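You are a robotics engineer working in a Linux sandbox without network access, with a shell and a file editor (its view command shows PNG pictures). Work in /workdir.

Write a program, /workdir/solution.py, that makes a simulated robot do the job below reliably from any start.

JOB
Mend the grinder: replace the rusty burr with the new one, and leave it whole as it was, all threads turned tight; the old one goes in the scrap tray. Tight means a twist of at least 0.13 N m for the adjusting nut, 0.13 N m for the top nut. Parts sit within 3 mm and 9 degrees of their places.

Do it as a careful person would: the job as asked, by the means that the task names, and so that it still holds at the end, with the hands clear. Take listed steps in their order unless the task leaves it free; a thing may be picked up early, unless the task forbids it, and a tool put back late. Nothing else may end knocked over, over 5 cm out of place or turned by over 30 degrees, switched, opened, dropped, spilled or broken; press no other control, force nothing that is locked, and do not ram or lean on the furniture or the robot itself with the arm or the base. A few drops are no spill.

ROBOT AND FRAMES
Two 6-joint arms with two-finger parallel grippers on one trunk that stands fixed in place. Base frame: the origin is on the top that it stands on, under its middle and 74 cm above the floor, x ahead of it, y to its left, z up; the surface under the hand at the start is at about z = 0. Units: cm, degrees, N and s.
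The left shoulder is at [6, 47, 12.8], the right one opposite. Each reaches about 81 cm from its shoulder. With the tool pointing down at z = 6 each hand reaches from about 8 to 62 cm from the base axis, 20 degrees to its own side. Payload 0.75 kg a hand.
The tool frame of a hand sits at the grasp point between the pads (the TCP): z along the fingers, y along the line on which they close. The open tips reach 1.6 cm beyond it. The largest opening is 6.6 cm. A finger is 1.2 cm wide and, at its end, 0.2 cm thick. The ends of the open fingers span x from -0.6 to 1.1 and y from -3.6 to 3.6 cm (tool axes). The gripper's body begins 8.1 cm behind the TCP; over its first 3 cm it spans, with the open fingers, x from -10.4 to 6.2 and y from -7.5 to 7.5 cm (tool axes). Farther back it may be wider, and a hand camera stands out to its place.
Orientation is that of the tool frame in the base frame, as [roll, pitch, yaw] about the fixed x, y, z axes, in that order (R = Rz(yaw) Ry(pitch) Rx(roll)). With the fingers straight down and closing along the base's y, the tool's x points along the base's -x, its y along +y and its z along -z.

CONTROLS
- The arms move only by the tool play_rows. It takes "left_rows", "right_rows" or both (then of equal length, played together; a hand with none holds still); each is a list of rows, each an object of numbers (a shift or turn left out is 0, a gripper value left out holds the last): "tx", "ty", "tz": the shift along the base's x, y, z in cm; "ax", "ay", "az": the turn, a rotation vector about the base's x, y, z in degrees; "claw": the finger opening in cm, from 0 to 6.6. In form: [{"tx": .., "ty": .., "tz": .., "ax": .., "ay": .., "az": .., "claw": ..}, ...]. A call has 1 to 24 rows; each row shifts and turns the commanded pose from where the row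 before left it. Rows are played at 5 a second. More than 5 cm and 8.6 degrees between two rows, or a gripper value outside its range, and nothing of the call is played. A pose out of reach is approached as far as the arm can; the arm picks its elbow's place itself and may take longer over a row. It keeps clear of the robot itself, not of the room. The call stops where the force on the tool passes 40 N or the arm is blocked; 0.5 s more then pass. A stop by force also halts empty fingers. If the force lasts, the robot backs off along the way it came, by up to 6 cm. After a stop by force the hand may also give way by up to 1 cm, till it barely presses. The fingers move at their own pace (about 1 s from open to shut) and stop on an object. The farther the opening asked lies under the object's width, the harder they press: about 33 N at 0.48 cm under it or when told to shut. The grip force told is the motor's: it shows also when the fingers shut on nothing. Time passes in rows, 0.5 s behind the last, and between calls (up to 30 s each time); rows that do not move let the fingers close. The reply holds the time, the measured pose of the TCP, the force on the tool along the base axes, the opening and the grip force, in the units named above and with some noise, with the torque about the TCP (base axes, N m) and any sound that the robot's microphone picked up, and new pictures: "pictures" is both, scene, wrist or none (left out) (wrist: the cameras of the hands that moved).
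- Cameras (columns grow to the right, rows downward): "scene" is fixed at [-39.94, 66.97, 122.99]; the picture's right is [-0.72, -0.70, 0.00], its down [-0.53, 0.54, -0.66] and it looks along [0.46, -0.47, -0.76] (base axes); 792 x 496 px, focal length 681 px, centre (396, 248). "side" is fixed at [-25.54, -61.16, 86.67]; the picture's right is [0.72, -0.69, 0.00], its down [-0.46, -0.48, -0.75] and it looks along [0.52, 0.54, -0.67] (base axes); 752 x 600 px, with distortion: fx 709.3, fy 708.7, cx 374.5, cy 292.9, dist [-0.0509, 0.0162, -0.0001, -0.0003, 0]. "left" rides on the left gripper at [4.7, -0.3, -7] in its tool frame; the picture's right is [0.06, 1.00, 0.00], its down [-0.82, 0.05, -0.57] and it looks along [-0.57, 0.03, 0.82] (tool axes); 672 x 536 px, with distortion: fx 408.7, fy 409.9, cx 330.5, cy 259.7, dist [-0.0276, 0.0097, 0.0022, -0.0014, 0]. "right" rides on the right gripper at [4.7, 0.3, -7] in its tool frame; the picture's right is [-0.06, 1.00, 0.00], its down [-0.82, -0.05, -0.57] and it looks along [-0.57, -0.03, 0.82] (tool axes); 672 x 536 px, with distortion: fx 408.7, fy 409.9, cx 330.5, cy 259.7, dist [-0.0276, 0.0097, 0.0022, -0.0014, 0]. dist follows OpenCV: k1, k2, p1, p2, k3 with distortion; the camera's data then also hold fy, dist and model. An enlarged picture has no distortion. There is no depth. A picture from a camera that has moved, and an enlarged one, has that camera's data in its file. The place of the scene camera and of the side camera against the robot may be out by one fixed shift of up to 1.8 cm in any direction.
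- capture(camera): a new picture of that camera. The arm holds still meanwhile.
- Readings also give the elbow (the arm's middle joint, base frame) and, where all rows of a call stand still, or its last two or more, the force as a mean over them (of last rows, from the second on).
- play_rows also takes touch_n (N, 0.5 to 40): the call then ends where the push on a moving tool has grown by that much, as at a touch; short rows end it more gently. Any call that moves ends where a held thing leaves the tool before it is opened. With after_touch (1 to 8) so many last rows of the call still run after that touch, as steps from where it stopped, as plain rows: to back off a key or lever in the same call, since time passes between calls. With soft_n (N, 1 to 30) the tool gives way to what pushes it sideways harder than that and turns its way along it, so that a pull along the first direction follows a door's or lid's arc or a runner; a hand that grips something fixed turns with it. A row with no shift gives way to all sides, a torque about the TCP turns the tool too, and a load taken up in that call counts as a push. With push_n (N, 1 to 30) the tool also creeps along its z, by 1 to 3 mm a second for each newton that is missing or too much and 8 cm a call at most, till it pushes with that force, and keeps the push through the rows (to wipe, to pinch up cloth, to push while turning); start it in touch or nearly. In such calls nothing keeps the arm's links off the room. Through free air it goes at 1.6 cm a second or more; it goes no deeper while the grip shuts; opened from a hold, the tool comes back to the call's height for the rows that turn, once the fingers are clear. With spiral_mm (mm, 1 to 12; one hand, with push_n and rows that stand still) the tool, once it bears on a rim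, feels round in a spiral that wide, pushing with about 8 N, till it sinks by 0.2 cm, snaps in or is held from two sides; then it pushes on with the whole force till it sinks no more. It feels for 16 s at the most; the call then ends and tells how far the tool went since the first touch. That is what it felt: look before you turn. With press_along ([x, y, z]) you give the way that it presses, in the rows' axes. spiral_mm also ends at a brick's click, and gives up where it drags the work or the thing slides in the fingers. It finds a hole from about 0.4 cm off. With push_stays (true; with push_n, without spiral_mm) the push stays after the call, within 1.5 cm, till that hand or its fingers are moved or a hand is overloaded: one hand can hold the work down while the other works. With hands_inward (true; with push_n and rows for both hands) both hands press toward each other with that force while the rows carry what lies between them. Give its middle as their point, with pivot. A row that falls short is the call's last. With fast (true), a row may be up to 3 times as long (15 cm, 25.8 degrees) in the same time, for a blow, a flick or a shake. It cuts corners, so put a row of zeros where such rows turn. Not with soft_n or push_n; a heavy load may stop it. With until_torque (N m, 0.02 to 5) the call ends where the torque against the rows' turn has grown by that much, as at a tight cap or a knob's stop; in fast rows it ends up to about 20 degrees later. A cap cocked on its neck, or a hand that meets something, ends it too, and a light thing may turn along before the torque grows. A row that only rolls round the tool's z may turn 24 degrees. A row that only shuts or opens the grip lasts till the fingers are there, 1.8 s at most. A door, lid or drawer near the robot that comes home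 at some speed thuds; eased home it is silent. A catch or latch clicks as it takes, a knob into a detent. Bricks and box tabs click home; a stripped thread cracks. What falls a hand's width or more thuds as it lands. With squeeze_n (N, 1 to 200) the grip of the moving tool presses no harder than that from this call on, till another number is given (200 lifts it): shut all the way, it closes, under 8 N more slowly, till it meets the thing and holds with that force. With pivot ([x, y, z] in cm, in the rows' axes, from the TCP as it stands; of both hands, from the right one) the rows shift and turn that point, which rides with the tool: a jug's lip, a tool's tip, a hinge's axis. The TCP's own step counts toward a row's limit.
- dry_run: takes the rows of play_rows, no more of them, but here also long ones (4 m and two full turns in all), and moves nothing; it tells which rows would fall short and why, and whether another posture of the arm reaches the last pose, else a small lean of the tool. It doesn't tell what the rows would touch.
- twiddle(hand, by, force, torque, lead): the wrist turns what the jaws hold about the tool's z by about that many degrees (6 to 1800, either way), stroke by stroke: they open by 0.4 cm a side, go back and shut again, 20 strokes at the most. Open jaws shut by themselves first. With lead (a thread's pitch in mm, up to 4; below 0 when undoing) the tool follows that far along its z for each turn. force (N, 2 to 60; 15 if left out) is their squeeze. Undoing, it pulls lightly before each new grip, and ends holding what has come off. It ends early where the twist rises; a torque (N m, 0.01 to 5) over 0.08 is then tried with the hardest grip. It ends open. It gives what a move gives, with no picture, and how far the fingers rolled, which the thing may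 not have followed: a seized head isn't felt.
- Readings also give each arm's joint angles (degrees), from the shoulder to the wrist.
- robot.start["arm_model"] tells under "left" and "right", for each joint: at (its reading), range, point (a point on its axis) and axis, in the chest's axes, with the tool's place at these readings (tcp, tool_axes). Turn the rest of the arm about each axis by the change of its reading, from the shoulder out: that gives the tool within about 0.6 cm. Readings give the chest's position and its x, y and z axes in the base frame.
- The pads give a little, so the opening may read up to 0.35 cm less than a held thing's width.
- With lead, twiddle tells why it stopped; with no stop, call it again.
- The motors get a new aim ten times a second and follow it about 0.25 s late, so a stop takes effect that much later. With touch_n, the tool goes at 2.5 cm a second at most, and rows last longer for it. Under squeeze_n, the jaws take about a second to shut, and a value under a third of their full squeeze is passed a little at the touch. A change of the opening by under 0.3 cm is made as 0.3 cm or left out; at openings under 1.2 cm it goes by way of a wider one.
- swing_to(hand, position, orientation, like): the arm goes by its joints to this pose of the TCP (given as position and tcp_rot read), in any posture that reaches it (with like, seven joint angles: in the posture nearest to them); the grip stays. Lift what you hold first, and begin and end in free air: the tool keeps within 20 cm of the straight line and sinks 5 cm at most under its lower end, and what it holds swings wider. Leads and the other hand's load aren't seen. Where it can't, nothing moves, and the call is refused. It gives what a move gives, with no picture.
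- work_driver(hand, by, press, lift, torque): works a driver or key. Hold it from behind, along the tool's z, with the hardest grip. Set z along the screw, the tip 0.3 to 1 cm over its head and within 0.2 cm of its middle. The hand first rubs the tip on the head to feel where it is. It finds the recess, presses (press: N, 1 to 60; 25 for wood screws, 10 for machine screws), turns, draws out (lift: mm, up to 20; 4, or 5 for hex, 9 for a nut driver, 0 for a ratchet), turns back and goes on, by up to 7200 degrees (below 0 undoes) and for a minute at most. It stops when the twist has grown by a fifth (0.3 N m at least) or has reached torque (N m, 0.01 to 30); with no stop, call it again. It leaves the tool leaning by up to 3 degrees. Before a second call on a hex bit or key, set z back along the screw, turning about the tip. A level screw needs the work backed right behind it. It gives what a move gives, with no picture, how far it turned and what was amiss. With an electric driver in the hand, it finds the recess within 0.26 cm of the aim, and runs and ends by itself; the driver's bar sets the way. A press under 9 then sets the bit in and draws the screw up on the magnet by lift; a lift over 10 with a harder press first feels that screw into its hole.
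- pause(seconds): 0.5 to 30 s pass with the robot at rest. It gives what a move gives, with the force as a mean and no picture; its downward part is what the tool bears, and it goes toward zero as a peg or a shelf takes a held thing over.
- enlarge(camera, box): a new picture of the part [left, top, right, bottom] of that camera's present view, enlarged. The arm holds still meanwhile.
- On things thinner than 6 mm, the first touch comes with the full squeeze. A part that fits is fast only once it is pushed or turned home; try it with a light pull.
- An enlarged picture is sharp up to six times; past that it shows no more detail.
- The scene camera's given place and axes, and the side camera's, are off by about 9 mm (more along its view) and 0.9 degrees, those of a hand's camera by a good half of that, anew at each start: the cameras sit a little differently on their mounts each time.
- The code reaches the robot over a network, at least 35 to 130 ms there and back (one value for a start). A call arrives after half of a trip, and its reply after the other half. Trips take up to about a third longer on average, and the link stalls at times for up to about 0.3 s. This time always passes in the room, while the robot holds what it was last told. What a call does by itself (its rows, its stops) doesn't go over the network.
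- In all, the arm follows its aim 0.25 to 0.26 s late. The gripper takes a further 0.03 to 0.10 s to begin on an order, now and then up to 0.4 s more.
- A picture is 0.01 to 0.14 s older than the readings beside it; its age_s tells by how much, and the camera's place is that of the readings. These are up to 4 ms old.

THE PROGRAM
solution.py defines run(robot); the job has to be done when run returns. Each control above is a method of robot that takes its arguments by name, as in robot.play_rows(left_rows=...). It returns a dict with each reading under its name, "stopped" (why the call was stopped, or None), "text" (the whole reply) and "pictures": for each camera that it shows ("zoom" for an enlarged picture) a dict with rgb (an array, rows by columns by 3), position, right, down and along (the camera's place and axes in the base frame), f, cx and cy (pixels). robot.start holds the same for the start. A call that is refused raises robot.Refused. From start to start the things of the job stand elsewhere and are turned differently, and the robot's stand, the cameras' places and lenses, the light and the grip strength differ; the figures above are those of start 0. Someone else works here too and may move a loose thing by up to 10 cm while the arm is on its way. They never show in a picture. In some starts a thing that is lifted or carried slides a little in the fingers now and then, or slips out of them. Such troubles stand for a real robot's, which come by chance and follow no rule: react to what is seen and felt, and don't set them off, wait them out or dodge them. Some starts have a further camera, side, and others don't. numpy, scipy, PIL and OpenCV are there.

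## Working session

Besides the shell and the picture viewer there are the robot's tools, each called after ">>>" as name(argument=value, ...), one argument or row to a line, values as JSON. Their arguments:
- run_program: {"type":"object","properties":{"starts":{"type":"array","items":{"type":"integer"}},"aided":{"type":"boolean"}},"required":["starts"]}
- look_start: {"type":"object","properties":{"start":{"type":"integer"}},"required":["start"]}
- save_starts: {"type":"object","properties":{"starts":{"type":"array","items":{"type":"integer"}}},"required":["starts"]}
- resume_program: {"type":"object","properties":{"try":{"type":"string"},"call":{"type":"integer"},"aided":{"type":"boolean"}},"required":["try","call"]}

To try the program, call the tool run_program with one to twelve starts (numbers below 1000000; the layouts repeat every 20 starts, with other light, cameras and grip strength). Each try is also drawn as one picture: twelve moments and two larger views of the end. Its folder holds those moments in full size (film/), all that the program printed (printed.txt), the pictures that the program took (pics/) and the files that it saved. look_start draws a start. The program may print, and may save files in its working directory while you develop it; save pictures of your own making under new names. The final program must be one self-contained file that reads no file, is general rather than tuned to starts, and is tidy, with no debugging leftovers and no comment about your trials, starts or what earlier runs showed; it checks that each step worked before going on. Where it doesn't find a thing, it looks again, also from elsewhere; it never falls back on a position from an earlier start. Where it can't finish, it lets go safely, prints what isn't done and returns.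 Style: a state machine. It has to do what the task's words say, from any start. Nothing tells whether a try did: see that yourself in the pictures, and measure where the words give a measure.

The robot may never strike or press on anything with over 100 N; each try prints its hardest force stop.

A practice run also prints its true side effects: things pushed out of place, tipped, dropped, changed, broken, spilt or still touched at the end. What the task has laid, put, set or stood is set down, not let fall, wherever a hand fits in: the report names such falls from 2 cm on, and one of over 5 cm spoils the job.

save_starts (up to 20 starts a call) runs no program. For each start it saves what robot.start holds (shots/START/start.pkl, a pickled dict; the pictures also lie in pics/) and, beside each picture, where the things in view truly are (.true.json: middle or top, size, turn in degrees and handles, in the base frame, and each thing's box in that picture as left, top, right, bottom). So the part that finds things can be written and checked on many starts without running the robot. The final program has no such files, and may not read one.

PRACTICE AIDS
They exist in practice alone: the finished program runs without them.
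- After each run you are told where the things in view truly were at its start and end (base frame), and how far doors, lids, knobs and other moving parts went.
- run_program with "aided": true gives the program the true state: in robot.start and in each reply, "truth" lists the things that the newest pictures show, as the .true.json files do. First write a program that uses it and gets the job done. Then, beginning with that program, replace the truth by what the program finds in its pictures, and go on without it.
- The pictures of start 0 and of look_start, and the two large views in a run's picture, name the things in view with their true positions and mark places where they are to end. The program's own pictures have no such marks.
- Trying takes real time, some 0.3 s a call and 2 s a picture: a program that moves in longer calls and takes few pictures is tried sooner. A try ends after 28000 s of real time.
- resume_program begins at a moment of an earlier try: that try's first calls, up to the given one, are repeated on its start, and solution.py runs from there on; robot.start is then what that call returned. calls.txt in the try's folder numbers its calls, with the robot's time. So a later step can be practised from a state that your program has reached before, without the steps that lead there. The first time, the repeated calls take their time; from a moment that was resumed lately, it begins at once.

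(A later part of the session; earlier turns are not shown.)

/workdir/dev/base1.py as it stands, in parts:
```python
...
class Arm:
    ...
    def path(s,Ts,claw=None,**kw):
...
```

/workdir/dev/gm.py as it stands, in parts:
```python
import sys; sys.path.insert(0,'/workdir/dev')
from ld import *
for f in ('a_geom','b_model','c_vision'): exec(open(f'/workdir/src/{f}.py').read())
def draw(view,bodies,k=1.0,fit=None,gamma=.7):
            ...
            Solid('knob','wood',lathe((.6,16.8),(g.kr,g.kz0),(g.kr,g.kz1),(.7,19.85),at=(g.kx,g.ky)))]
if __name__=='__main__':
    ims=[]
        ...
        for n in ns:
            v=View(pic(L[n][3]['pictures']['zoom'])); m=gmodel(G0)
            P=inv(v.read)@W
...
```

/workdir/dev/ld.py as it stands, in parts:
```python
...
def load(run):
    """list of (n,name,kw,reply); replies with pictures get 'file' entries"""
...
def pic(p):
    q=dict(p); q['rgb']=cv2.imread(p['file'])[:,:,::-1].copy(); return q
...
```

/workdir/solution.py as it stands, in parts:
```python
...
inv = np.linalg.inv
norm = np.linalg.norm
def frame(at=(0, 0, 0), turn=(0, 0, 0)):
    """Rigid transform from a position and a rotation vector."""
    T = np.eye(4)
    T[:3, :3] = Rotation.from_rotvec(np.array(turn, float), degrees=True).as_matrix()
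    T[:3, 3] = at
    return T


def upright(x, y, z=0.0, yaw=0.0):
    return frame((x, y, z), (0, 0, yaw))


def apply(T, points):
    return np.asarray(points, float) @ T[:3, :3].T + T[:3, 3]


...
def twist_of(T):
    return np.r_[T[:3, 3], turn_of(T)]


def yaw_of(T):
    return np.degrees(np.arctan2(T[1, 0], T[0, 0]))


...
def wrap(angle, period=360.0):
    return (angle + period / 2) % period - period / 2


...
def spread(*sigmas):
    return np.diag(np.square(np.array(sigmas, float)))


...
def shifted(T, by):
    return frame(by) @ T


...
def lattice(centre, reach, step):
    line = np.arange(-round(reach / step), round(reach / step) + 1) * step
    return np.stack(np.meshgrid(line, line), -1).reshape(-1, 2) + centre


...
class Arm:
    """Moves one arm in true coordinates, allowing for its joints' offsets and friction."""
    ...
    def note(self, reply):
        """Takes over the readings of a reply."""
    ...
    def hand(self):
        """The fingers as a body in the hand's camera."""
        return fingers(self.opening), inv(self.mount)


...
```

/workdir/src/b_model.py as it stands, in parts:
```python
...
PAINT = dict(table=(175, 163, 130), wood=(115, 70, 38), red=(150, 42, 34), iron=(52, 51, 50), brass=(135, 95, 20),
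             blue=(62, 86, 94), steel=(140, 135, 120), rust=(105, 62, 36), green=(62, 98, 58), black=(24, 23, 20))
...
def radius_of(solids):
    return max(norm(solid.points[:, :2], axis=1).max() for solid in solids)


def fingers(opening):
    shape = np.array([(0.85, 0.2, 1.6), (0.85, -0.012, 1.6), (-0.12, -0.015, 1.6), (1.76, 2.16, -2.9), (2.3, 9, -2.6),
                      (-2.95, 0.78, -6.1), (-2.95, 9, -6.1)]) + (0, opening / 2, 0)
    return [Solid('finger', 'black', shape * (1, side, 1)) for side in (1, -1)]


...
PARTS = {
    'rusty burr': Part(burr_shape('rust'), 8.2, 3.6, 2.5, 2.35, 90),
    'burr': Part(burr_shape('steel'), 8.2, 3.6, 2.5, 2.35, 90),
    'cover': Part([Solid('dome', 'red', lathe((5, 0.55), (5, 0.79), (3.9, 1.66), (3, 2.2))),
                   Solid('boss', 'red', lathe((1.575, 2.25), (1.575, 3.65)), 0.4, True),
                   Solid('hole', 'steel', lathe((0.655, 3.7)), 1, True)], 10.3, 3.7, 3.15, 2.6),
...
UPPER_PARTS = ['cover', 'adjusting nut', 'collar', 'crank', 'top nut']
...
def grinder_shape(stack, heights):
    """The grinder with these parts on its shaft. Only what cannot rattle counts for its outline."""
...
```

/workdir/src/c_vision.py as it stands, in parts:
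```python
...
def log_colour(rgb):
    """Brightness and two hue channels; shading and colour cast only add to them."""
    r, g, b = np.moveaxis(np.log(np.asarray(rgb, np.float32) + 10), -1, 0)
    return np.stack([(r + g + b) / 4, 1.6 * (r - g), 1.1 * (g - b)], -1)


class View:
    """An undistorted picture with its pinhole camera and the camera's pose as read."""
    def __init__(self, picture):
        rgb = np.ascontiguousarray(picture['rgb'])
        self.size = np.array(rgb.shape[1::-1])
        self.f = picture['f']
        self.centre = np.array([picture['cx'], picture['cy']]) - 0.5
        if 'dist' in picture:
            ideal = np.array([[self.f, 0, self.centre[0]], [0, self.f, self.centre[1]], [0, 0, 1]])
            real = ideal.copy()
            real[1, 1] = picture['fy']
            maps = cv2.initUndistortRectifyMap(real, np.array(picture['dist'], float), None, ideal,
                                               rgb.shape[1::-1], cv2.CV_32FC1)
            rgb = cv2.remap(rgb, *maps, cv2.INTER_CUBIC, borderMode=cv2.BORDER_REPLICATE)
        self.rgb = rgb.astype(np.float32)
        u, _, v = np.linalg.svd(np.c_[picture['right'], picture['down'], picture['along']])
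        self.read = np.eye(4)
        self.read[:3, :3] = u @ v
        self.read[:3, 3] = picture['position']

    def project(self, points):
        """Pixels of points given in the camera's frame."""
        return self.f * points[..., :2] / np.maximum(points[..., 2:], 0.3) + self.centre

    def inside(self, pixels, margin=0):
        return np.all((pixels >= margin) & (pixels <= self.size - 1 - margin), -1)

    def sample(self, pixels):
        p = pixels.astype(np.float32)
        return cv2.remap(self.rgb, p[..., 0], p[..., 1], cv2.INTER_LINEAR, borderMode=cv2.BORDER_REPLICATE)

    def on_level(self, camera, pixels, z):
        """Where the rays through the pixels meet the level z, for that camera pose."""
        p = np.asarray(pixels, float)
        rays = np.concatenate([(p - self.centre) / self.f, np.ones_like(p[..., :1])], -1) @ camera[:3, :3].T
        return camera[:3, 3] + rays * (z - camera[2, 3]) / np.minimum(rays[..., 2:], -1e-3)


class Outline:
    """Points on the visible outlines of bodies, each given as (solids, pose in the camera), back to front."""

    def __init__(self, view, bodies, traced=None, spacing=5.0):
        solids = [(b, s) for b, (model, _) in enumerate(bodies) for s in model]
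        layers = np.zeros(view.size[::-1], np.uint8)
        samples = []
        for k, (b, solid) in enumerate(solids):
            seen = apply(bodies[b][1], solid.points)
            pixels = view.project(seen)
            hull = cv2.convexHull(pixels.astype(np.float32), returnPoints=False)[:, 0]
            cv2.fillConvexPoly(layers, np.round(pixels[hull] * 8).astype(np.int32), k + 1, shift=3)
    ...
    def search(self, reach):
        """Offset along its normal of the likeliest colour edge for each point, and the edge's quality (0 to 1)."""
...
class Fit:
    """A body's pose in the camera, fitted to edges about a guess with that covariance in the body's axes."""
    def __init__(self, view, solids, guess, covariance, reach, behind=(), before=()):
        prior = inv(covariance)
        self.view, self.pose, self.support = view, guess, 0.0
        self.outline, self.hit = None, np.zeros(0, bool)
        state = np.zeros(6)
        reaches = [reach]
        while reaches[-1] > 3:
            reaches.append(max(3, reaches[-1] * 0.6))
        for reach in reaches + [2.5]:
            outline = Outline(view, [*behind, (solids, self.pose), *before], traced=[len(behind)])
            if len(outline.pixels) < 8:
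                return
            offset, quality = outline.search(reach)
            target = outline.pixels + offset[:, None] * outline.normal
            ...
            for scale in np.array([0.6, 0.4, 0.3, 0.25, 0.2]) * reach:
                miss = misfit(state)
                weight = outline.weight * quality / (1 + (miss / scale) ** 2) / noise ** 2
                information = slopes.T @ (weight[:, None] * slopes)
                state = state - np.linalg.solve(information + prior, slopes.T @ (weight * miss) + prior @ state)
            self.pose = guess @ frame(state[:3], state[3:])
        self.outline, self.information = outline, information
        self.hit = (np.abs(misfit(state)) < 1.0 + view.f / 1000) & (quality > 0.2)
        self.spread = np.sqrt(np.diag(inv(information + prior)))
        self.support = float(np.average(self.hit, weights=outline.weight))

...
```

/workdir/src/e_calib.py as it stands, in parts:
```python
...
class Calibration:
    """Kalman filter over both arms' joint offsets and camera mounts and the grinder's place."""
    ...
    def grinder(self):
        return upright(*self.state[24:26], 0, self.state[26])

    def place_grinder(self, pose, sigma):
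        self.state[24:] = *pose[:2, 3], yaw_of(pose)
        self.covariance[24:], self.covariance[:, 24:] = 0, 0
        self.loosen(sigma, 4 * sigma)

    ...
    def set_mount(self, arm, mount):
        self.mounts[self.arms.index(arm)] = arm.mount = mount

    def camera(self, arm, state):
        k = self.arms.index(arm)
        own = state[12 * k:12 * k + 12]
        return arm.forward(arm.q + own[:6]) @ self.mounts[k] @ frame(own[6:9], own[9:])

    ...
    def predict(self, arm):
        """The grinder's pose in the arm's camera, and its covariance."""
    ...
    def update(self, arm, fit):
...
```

```bash
cd /workdir && python - <<'E'
s=open('src/c_vision.py').read()
s=s.replace('''        self.read[:3, 3] = picture['position']

''','''        self.read[:3, 3] = picture['position']
        self.levels = {}

''')
s=s.replace('''        return camera[:3, 3] + rays * (z - camera[2, 3]) / np.minimum(rays[..., 2:], -1e-3)
''','''        return camera[:3, 3] + rays * (z - camera[2, 3]) / np.minimum(rays[..., 2:], -1e-3)

    def reduced(self, scale):
        """The colours at that scale, and how much of an edge there is across each of eight directions."""
        if scale not in self.levels:
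            small = cv2.resize(self.rgb, None, fx=scale, fy=scale, interpolation=cv2.INTER_AREA)
            colour = cv2.GaussianBlur(log_colour(small).astype(np.float32), (0, 0), 0.9)
            down, right = np.gradient(colour, axis=(0, 1))
            total = np.hypot(norm(down, axis=2), norm(right, axis=2)) + 1e-6
            slopes = [norm(c * right + s * down, axis=2) for c, s in map(heading, np.arange(8) * 22.5)]
            edges = [cv2.dilate(d / (d + 0.02) * (d / total) ** 6, np.ones((2, 2))) for d in slopes]
            self.levels = {scale: (colour, np.array(edges, np.float32))}
        return self.levels[scale]
''')
s=s.replace('''        self.outline, self.hit = None, np.zeros(0, bool)
''','''        self.outline, self.hit = None, np.zeros(0, bool)
        self.information = np.zeros((6, 6))
''')
s=s.replace('''        self.spread = np.sqrt(np.diag(inv(information + prior)))
''','')
s=s.rstrip()+'''

    def colour(self, paint):
        """The middling colour just inside the outline of the solids with that paint."""
        chosen = self.outline.paint == paint
        inner = self.outline.pixels[chosen] - 3 * self.outline.normal[chosen]
        return np.median(log_colour(self.view.sample(inner[None])[0]), 0) if chosen.any() else np.full(3, np.inf)


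def likeness(colour, paint):
    """From 0 for the table's colour to 1 for the paint's."""
    away, off = (norm((colour - log_colour(PAINT[name])) * (0.5, 1, 1), axis=-1) for name in ('table', paint))
    return away / (away + off + 0.05)


def sweep(view, camera, solids, centre, reach, yaws, before=()):
    """The likeliest upright poses for the solids within reach of the centre, best first, from a grid search."""
    to_camera, size = inv(camera), radius_of(solids)
    middle = (0, 0, np.mean([solid.points[:, 2].mean() for solid in solids]))
    covered = Outline(view, before, traced=[]).layers > 0 if before else np.zeros(view.size[::-1], bool)
    tile = reach / (2 * int(reach / (0.4 * abs(camera[2, 3] - centre[2] - middle[2])) + 0.5) + 1)
    tiles = []
    for anchor in lattice(centre[:2], reach - tile, 2 * tile):
        seen = apply(to_camera, np.r_[anchor, centre[2]] + middle)
        if 3 < seen[2] < 65 and view.inside(view.project(seen), -10):
            tiles.append((2.0 ** -max(0, int(np.log2(size / 30 * view.f / seen[2]))), seen[2], anchor))
    found = []
    for scale, depth, anchor in sorted(tiles, key=lambda t: t[0]):
        colour, edges = view.reduced(scale)
        step = 2 * depth / (view.f * scale)
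        shifts = lattice((0, 0), tile, step)
        for yaw in yaws:
            pose = upright(*anchor, centre[2], yaw)
            outline = Outline(view, [(solids, to_camera @ pose)], spacing=3 / scale)
            if len(outline.pixels) < 12:
                continue
            pixels = view.project(apply(to_camera @ pose, outline.points) + (shifts @ to_camera[:3, :2].T)[:, None])
            column, row = np.moveaxis(np.clip(pixels, 0, view.size - 1).astype(int), -1, 0)
            weight = outline.weight * (view.inside(pixels) & ~covered[row, column])
            limit = np.array(colour.shape[1::-1]) - 1
            on, within = (np.clip((pixels + 0.5) * scale - d * outline.normal, 0, limit).astype(int) for d in (0, 2))
            direction = np.round(np.degrees(np.arctan2(*outline.normal.T[::-1])) / 22.5).astype(int) % 8
            score = edges[direction, on[..., 1], on[..., 0]]
            for paint in np.unique(outline.paint):
                own = outline.paint == paint
                score[:, own] += likeness(colour[within[:, own, 1], within[:, own, 0]], paint)
            score = (score * weight).sum(1) / np.maximum(weight.sum(1), 0.6 * outline.weight.sum())
            found.append((score.max(), shifted(pose, (*shifts[score.argmax()], 0))))
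    poses = []
    for _, pose in sorted(found, key=lambda f: -f[0]):
        if all(norm(apply(pose, (size, 0, 0)) - apply(other, (size, 0, 0))) > size / 3 for other in poses):
            poses.append(pose)
    return poses


def blobs(view, camera, paint, level, least, most):
    """Places on that level of patches of a paint with an area between the two bounds."""
    colour = log_colour(cv2.GaussianBlur(view.rgb, (0, 0), 1.5))
    hue = colour[..., 1] / 1.6 - colour[..., 2] / 1.1
    mask = {'red': hue > 0.3, 'green': (colour[..., 1] < -0.3) & (colour[..., 2] > 0.2)}[paint]
    count, labels = cv2.connectedComponents(cv2.morphologyEx(mask.astype(np.uint8), cv2.MORPH_OPEN, np.ones((3, 3))))
    places = []
    for label in range(1, count):
        hull = cv2.convexHull(np.argwhere(labels == label)[:, ::-1].astype(np.float32))[:, 0]
        patch = cv2.moments(view.on_level(camera, hull, level)[:, :2].astype(np.float32))
        if least < patch['m00'] < most:
            places.append((patch['m00'], np.array([patch['m10'], patch['m01']]) / patch['m00']))
    return places


'''
open('src/c_vision.py','w').write(s)
E
cat > dev/t1.py <<'E'
import sys,time; sys.path.insert(0,'/workdir/dev')
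from gm import *
for f in('d_arm','e_calib'): exec(open(f'/workdir/src/{f}.py').read())
np.set_printoptions(precision=2)
def replay(s):
    L=load(f'/workdir/runs/021_start{s}')
    class R: start=L[0][3]
    for c,p in R.start['pictures'].items(): p['rgb']=pic(p)['rgb']
    arms={k:Arm(R,k) for k in('left','right')}; T={}; shots=[]
    for n,name,kw,r in L:
        T.update({t['name']:t for t in r.get('truth',[])})
        if name in('capture','enlarge'): shots.append((arms[kw['camera']],r['state'],list(r['pictures'].values())[0]))
    return arms,T,shots,R.start
STACK=['rusty burr']+UPPER_PARTS; H={n:PARTS[n].seat for n in PARTS}
def calibrated(s,verbose=True):
    arms,T,shots,start=replay(s); cal=Calibration(list(arms.values())); c=T['top nut']
    for A in arms.values():
        fits=[]
        for a,st,p in shots[:6]:
            if a is A: fits.append(Fit(View(pic(p)),fingers(6.6),inv(A.mount),spread(.4,.4,.4,.3,.3,.3),40))
        if verbose:
            for f in fits: print('  mount',A.side,'%.2f'%f.support,twist_of(inv(f.pose)@inv(A.mount)))
        cal.set_mount(A,inv(max(fits,key=lambda f:f.support).pose))
    B=[]
    for a,st,p in shots[:6]: a.note(st); B+=blobs(View(pic(p)),a.camera,'red',11.5,25,140)
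    for k in('scene','side'):
        if k in start['pictures']: v=View(start['pictures'][k]); B+=blobs(v,v.read,'red',11.5,25,140)
    if verbose: print(s,'red',[(round(a),np.round(p-c['centre'][:2],1).tolist()) for a,p in B])
    guess=max(B,key=lambda b:b[0])[1]; first=True; bare=[x for x in grinder_shape(STACK,H) if x.name not in('arm','stem','knob')]
    seen=set()
    for k,(a,st,p) in enumerate(shots[6:]):
        if sum(x[0] is a for x in shots[6:6+k])>=3: continue
        a.note(st); v=View(pic(p)); t0=time.time()
        if a not in seen:
            seen.add(a); C=sweep(v,a.camera,bare,(*guess,0),6,np.arange(0,90,6),[a.hand()])
            F=[Fit(v,bare,inv(a.camera)@P,spread(1,1,1,4,4,4),18,before=[a.hand()]) for P in C[:3]]; f=max(F,key=lambda f:f.support)
            if verbose: print('  acq',np.round([x.support for x in F],2),'%.1fs'%(time.time()-t0))
            W=a.camera@f.pose; k4=round(wrap(c['yaw']-yaw_of(W))/90); f=Fit(v,bare,f.pose@upright(0,0,0,90*k4),spread(1,1,1,4,4,4),4,before=[a.hand()])
            if first: cal.place_grinder(a.camera@f.pose,3); first=False
        else:
            P,C=cal.predict(a); f=Fit(v,grinder_shape(STACK,H),P,4*C+spread(.1,.1,.1,.3,.3,.3),10,before=[a.hand()])
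        P,C=cal.predict(a); cal.update(a,f); guess=cal.grinder[:2,3]
        if verbose: print('  ',a.side,'%.2f'%f.support,len(f.hit),twist_of(inv(P@frame((0,0,15)))@f.pose@frame((0,0,15))),cal.state[24:]-[*c['centre'][:2],c['yaw']],a.offsets)
    return arms,T,shots,cal
if __name__=='__main__':
    for s in map(int,sys.argv[1:]): calibrated(s)
E
cd dev; time python t1.py 0 14 8 13
```

```text
  mount left 0.60 [-0.31  0.01  0.59  0.03 -0.15 -0.05]
  mount left 0.70 [-0.4   0.01  0.09  0.05 -0.15  0.09]
  mount left 0.63 [-0.33  0.01  0.44  0.01 -0.05  0.  ]
  mount right 0.40 [ 0.54  0.28 -0.12 -0.12  0.16  0.09]
  mount right 0.70 [ 0.15  0.49  0.33 -0.19  0.02  0.14]
  mount right 0.69 [ 0.15  0.48  0.34 -0.21  0.01  0.12]
0 red [(63, [0.9, 2.7]), (67, [0.6, 2.6]), (58, [0.8, 2.7]), (60, [-0.1, -3.8]), (76, [1.7, -1.3]), (59, [-0.3, 3.8])]
  acq [0.93 0.93 0.66] 0.8s
   left 0.93 305 [ 0.59 -0.24 -0.23  0.91  2.25 -0.02] [ 0.53  0.02 -0.78] [-0.14 -0.09  0.06  1.54 -1.84  0.14]
   left 0.82 400 [-0.02 -0.06  0.06  0.07  0.14  0.22] [ 0.58 -0.26 -0.61] [-0.17  0.49 -0.57  1.66 -1.83  0.16]
   left 0.94 399 [ 0.07 -0.02  0.01 -0.28  0.33 -0.22] [ 0.88 -0.43  0.08] [-0.43  0.77 -0.9   1.49 -1.92  0.71]
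  acq [0.84 0.84 0.53] 0.7s
   right 0.84 315 [ 0.34 -0.16 -0.6   1.66 -2.3   0.51] [ 1.12 -0.1   0.45] [-1.71 -0.94  0.93  2.2  -1.88 -0.64]
   right 0.93 378 [-0.09  0.18  0.02  0.13 -0.19 -0.13] [ 0.83 -0.07 -0.15] [-1.19 -1.35  1.66  2.1  -2.32  0.38]
   right 0.98 432 [-0.09  0.06  0.06  0.2   0.02  0.01] [ 0.76 -0.07 -0.29] [-1.13 -1.49  2.02  2.12 -2.45  0.6 ]
  mount left 0.71 [-0.46 -0.11  1.07 -0.12  0.1  -0.03]
  mount left 0.75 [-0.47 -0.11  1.06 -0.13  0.08 -0.05]
  mount left 0.72 [-0.47 -0.11  1.06 -0.1   0.09 -0.02]
  mount right 0.61 [ 0.29  0.04 -0.01  0.03  0.01  0.01]
  mount right 0.70 [ 0.25  0.04 -0.25  0.01  0.04 -0.01]
  mount right 0.68 [ 0.25  0.05 -0.27  0.03  0.02  0.12]
14 red [(71, [-3.2, 0.4]), (66, [-3.6, 0.5]), (65, [-3.7, 0.3]), (82, [-0.6, 1.4]), (73, [-0.8, -2.2]), (76, [-1.4, 0.3]), (28, [-9.1, -103.7])]
  acq [0.93 0.61 0.65] 0.8s
   left 0.93 336 [ 0.43  1.32  0.01 -5.04  1.66  0.07] [ 0.65  0.63 -3.96] [ 0.41 -0.03  0.21 -5.23 -1.27 -0.39]
   left 0.92 448 [-0.42  0.57  0.04 -0.14 -0.14  0.  ] [1.04 0.95 0.78] [ 0.73  0.12  0.09 -5.35 -0.83  4.61]
   left 0.97 412 [ 0.02 -0.07  0.08 -0.04 -0.07 -0.04] [1.02 0.92 0.71] [ 0.73  0.17  0.13 -5.35 -0.85  4.58]
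  acq [0.85 0.63 0.62] 1.3s
   right 0.85 262 [-0.81 -0.81  0.39  2.29 -0.37  0.89] [ 0.13  0.28 -1.02] [-0.76  0.32 -0.65  1.94  1.69  2.71]
   right 0.98 360 [-0.01 -0.1   0.17  0.32  0.02  0.03] [ 0.13  0.23 -0.97] [-0.93  0.46 -0.73  2.12  1.79  2.59]
   right 0.97 297 [-0.04 -0.   -0.07 -0.14  0.12  0.06] [ 0.18  0.23 -0.84] [-1.    0.43 -0.75  2.06  1.75  2.39]
  mount left 0.65 [-0.63  0.44  0.19  0.03 -0.28  0.09]
  mount left 0.57 [-0.33  0.27  0.12  0.02 -0.33  0.02]
  mount left 0.69 [-0.62  0.45  0.26  0.03 -0.29  0.18]
  mount right 0.67 [-0.05  0.12  0.17 -0.09  0.19  0.13]
  mount right 0.72 [-0.05  0.12  0.16 -0.01  0.24  0.2 ]
  mount right 0.72 [-0.05  0.12  0.16 -0.08  0.23  0.13]
8 red [(63, [-1.6, 2.8]), (60, [-3.3, -2.6]), (35, [-5.4, -69.5]), (78, [1.1, -0.3]), (30, [0.9, -66.5]), (76, [-0.4, 0.0])]
  acq [0.89 0.89 0.63] 0.8s
   right 0.88 307 [-0.65  0.68 -0.23 -2.6  -2.49 -0.06] [1.06 0.32 4.76] [ 0.08  0.37 -0.1  -0.79 -3.75 -0.07]
   right 0.94 382 [-0.03  0.64  0.03  0.43  0.05 -0.07] [ 1.35 -0.1   0.85] [ 0.18  0.15  0.26 -0.83 -3.73  3.87]
   right 0.95 396 [-0.05 -0.03 -0.06  0.02  0.04  0.17] [ 1.41 -0.13  0.86] [ 0.08  0.19  0.09 -0.85 -3.62  3.83]
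  acq [0.94 0.95 0.68] 0.8s
   left 0.95 307 [-0.61 -1.63 -0.19 -2.   -0.61  0.44] [0.5  0.53 2.04] [ 0.85  0.3  -0.68 -2.21 -0.18  0.62]
   left 0.93 427 [ 0.32 -0.08 -0.04 -0.04  0.01  0.26] [0.75 0.37 1.2 ] [ 0.32  0.9  -1.76 -2.22  0.17 -0.92]
   left 0.93 398 [ 0.09 -0.13  0.12  0.13 -0.18 -0.03] [0.75 0.37 1.06] [ 0.17  0.93 -1.7  -2.13  0.23 -1.15]
  mount left 0.59 [ 0.56  0.11 -0.32 -0.03  0.35  0.03]
  mount left 0.67 [ 0.51  0.09 -0.62 -0.09  0.39 -0.13]
  mount left 0.61 [ 0.57  0.11 -0.28 -0.07  0.4   0.04]
  mount right 0.60 [-0.31 -0.09  0.97 -0.18  0.21  0.1 ]
  mount right 0.66 [-0.29 -0.09  1.11 -0.16  0.21  0.02]
  mount right 0.73 [-0.36 -0.09  0.71 -0.15  0.21  0.13]
13 red [(44, [0.6, 2.2]), (29, [-1.3, -1.5]), (42, [-0.7, -1.5]), (38, [0.4, -1.4]), (29, [13.0, -66.2]), (73, [0.8, 1.8]), (31, [21.7, -73.0]), (75, [-0.4, -0.4])]
  acq [0.84 0.84 0.56] 0.9s
   right 0.84 311 [-0.23 -0.12  0.04  0.45 -0.86  0.  ] [ 0.62 -0.09 -2.49] [-0.06  0.02  0.2   0.7  -0.89  0.07]
   right 0.96 390 [ 0.12 -0.37 -0.01 -0.21 -0.01  0.23] [0.39 0.02 0.08] [-0.13  0.08  0.16  0.56 -0.84 -2.42]
   right 0.91 416 [-0.04 -0.05 -0.07  0.09  0.08 -0.08] [0.34 0.05 0.18] [-0.1   0.13  0.05  0.57 -0.78 -2.48]
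  acq [0.92 0.69 0.67] 0.9s
   left 0.93 290 [-0.06 -0.47 -0.51 -0.33  0.04 -0.31] [0.1  0.25 0.6 ] [ 0.1  -0.01 -1.02 -0.35  0.92  0.66]
   left 0.91 380 [ 0.01 -0.05  0.1  -0.11  0.11 -0.06] [0.23 0.18 0.34] [-0.1   0.1  -1.07 -0.36  0.77  0.24]
   left 0.94 380 [ 0.02  0.05 -0.01 -0.01 -0.03 -0.37] [0.23 0.18 0.35] [-0.05  0.15 -1.16 -0.36  0.8   0.43]
real	0m12.978s
user	0m12.317s
sys	0m0.510s
```

```bash
cd /workdir && ls -la . src dev runs | head -120
```

```text
.:
total 84
drwxr-xr-x 11 agent agent  4096 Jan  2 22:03 .
drwxr-xr-x 22 root  root   4096 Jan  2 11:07 ..
drwxr-xr-x  2 agent agent  4096 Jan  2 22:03 __pycache__
drwxr-xr-x  2 agent agent  4096 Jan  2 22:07 dev
drwxr-xr-x  2 agent agent  4096 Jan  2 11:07 pics
drwxr-xr-x 31 agent agent  4096 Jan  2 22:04 runs
drwxr-xr-x 22 agent agent  4096 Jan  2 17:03 shots
-rw-r--r--  1 agent agent 33194 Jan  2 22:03 solution.py
drwxr-xr-x  2 agent agent  4096 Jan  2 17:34 src
drwxr-xr-x  2 agent agent  4096 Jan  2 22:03 src_old
drwxr-xr-x  3 agent agent  4096 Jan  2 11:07 start0
drwxr-xr-x  2 agent agent  4096 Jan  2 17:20 v

dev:
total 200
drwxr-xr-x  2 agent agent  4096 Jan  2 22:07 .
drwxr-xr-x 11 agent agent  4096 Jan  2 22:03 ..
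-rw-r--r--  1 agent agent  1657 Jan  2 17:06 base0.py
-rw-r--r--  1 agent agent  2304 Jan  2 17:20 base1.py
-rw-r--r--  1 agent agent   428 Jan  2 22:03 base2.py
-rw-r--r--  1 agent agent  2641 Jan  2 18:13 base3.py
-rw-r--r--  1 agent agent  1291 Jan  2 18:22 dr.py
-rw-r--r--  1 agent agent   995 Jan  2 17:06 e1.py
-rw-r--r--  1 agent agent  1147 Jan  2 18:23 e10.py
-rw-r--r--  1 agent agent  1212 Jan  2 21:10 e11.py
-rw-r--r--  1 agent agent  1286 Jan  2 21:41 e12.py
-rw-r--r--  1 agent agent  1306 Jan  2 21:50 e13.py
-rw-r--r--  1 agent agent  1855 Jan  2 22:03 e14.py
-rw-r--r--  1 agent agent  1721 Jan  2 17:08 e2.py
-rw-r--r--  1 agent agent  1051 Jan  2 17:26 e3.py
-rw-r--r--  1 agent agent   863 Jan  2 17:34 e4.py
-rw-r--r--  1 agent agent   756 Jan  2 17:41 e5.py
-rw-r--r--  1 agent agent   780 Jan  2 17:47 e6.py
-rw-r--r--  1 agent agent   836 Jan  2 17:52 e7.py
-rw-r--r--  1 agent agent   671 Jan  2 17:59 e8.py
-rw-r--r--  1 agent agent  1505 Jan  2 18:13 e9.py
-rw-r--r--  1 agent agent  1407 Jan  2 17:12 fing.py
-rw-r--r--  1 agent agent  3435 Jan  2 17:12 fing2.py
-rw-r--r--  1 agent agent   821 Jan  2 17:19 fric.py
-rw-r--r--  1 agent agent  1242 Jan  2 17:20 fric2.py
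-rw-r--r--  1 agent agent  1279 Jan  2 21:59 g.pkl
-rw-r--r--  1 agent agent  3129 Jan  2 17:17 gm.py
-rw-r--r--  1 agent agent   447 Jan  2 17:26 h.py
-rw-r--r--  1 agent agent  1991 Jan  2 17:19 kin.py
-rw-r--r--  1 agent agent  1239 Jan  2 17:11 ld.py
-rwxr-xr-x  1 agent agent   135 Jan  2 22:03 mk.sh
-rw-r--r--  1 agent agent  1129 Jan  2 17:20 plot.py
-rw-r--r--  1 agent agent 39709 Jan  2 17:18 poses.pkl
-rw-r--r--  1 agent agent   746 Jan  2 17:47 rec.py
-rw-r--r--  1 agent agent  6190 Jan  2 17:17 shape.py
-rw-r--r--  1 agent agent  6983 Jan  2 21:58 shape2.py
-rw-r--r--  1 agent agent   576 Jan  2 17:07 sheet.py
-rw-r--r--  1 agent agent  2869 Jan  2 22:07 t1.py
-rw-r--r--  1 agent agent  1252 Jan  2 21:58 vw.py

runs:
total 124
drwxr-xr-x 31 agent agent 4096 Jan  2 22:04 .
drwxr-xr-x 11 agent agent 4096 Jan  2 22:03 ..
drwxr-xr-x  4 agent agent 4096 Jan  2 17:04 002_start13
drwxr-xr-x  4 agent agent 4096 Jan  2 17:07 003_start3
drwxr-xr-x  4 agent agent 4096 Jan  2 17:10 004_start3
drwxr-xr-x  4 agent agent 4096 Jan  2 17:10 004_start5
drwxr-xr-x  4 agent agent 4096 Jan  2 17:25 005_start3
drwxr-xr-x  4 agent agent 4096 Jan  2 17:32 006_start3
drwxr-xr-x  4 agent agent 4096 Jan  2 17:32 006_start5
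drwxr-xr-x  4 agent agent 4096 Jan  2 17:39 007_start3
drwxr-xr-x  4 agent agent 4096 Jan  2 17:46 008_start3
drwxr-xr-x  4 agent agent 4096 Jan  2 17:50 009_start3
drwxr-xr-x  4 agent agent 4096 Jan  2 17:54 010_start3
drwxr-xr-x  4 agent agent 4096 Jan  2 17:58 011_start3
drwxr-xr-x  4 agent agent 4096 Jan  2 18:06 012_start3
drwxr-xr-x  4 agent agent 4096 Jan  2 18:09 013_start3
drwxr-xr-x  4 agent agent 4096 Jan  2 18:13 014_start3
drwxr-xr-x  4 agent agent 4096 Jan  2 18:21 015_start3
drwxr-xr-x  4 agent agent 4096 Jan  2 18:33 016_start3
drwxr-xr-x  4 agent agent 4096 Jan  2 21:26 017_start3
drwxr-xr-x  4 agent agent 4096 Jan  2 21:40 018_start3
drwxr-xr-x  4 agent agent 4096 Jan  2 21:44 019_start3
drwxr-xr-x  4 agent agent 4096 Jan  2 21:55 020_start3
drwxr-xr-x  4 agent agent 4096 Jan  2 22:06 021_start0
drwxr-xr-x  4 agent agent 4096 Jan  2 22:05 021_start1
drwxr-xr-x  4 agent agent 4096 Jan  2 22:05 021_start13
drwxr-xr-x  4 agent agent 4096 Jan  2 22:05 021_start14
drwxr-xr-x  4 agent agent 4096 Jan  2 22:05 021_start4
drwxr-xr-x  4 agent agent 4096 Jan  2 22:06 021_start6
drwxr-xr-x  4 agent agent 4096 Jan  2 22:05 021_start8
drwxr-xr-x  4 agent agent 4096 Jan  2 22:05 021_start9

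src:
total 52
drwxr-xr-x  2 agent agent  4096 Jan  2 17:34 .
drwxr-xr-x 11 agent agent  4096 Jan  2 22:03 ..
-rw-r--r--  1 agent agent  1798 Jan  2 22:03 a_geom.py
-rw-r--r--  1 agent agent  5851 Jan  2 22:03 b_model.py
-rw-r--r--  1 agent agent 13649 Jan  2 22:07 c_vision.py
-rw-r--r--  1 agent agent 10963 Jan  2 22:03 d_arm.py
-rw-r--r--  1 agent agent  2690 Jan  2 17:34 e_calib.py
```

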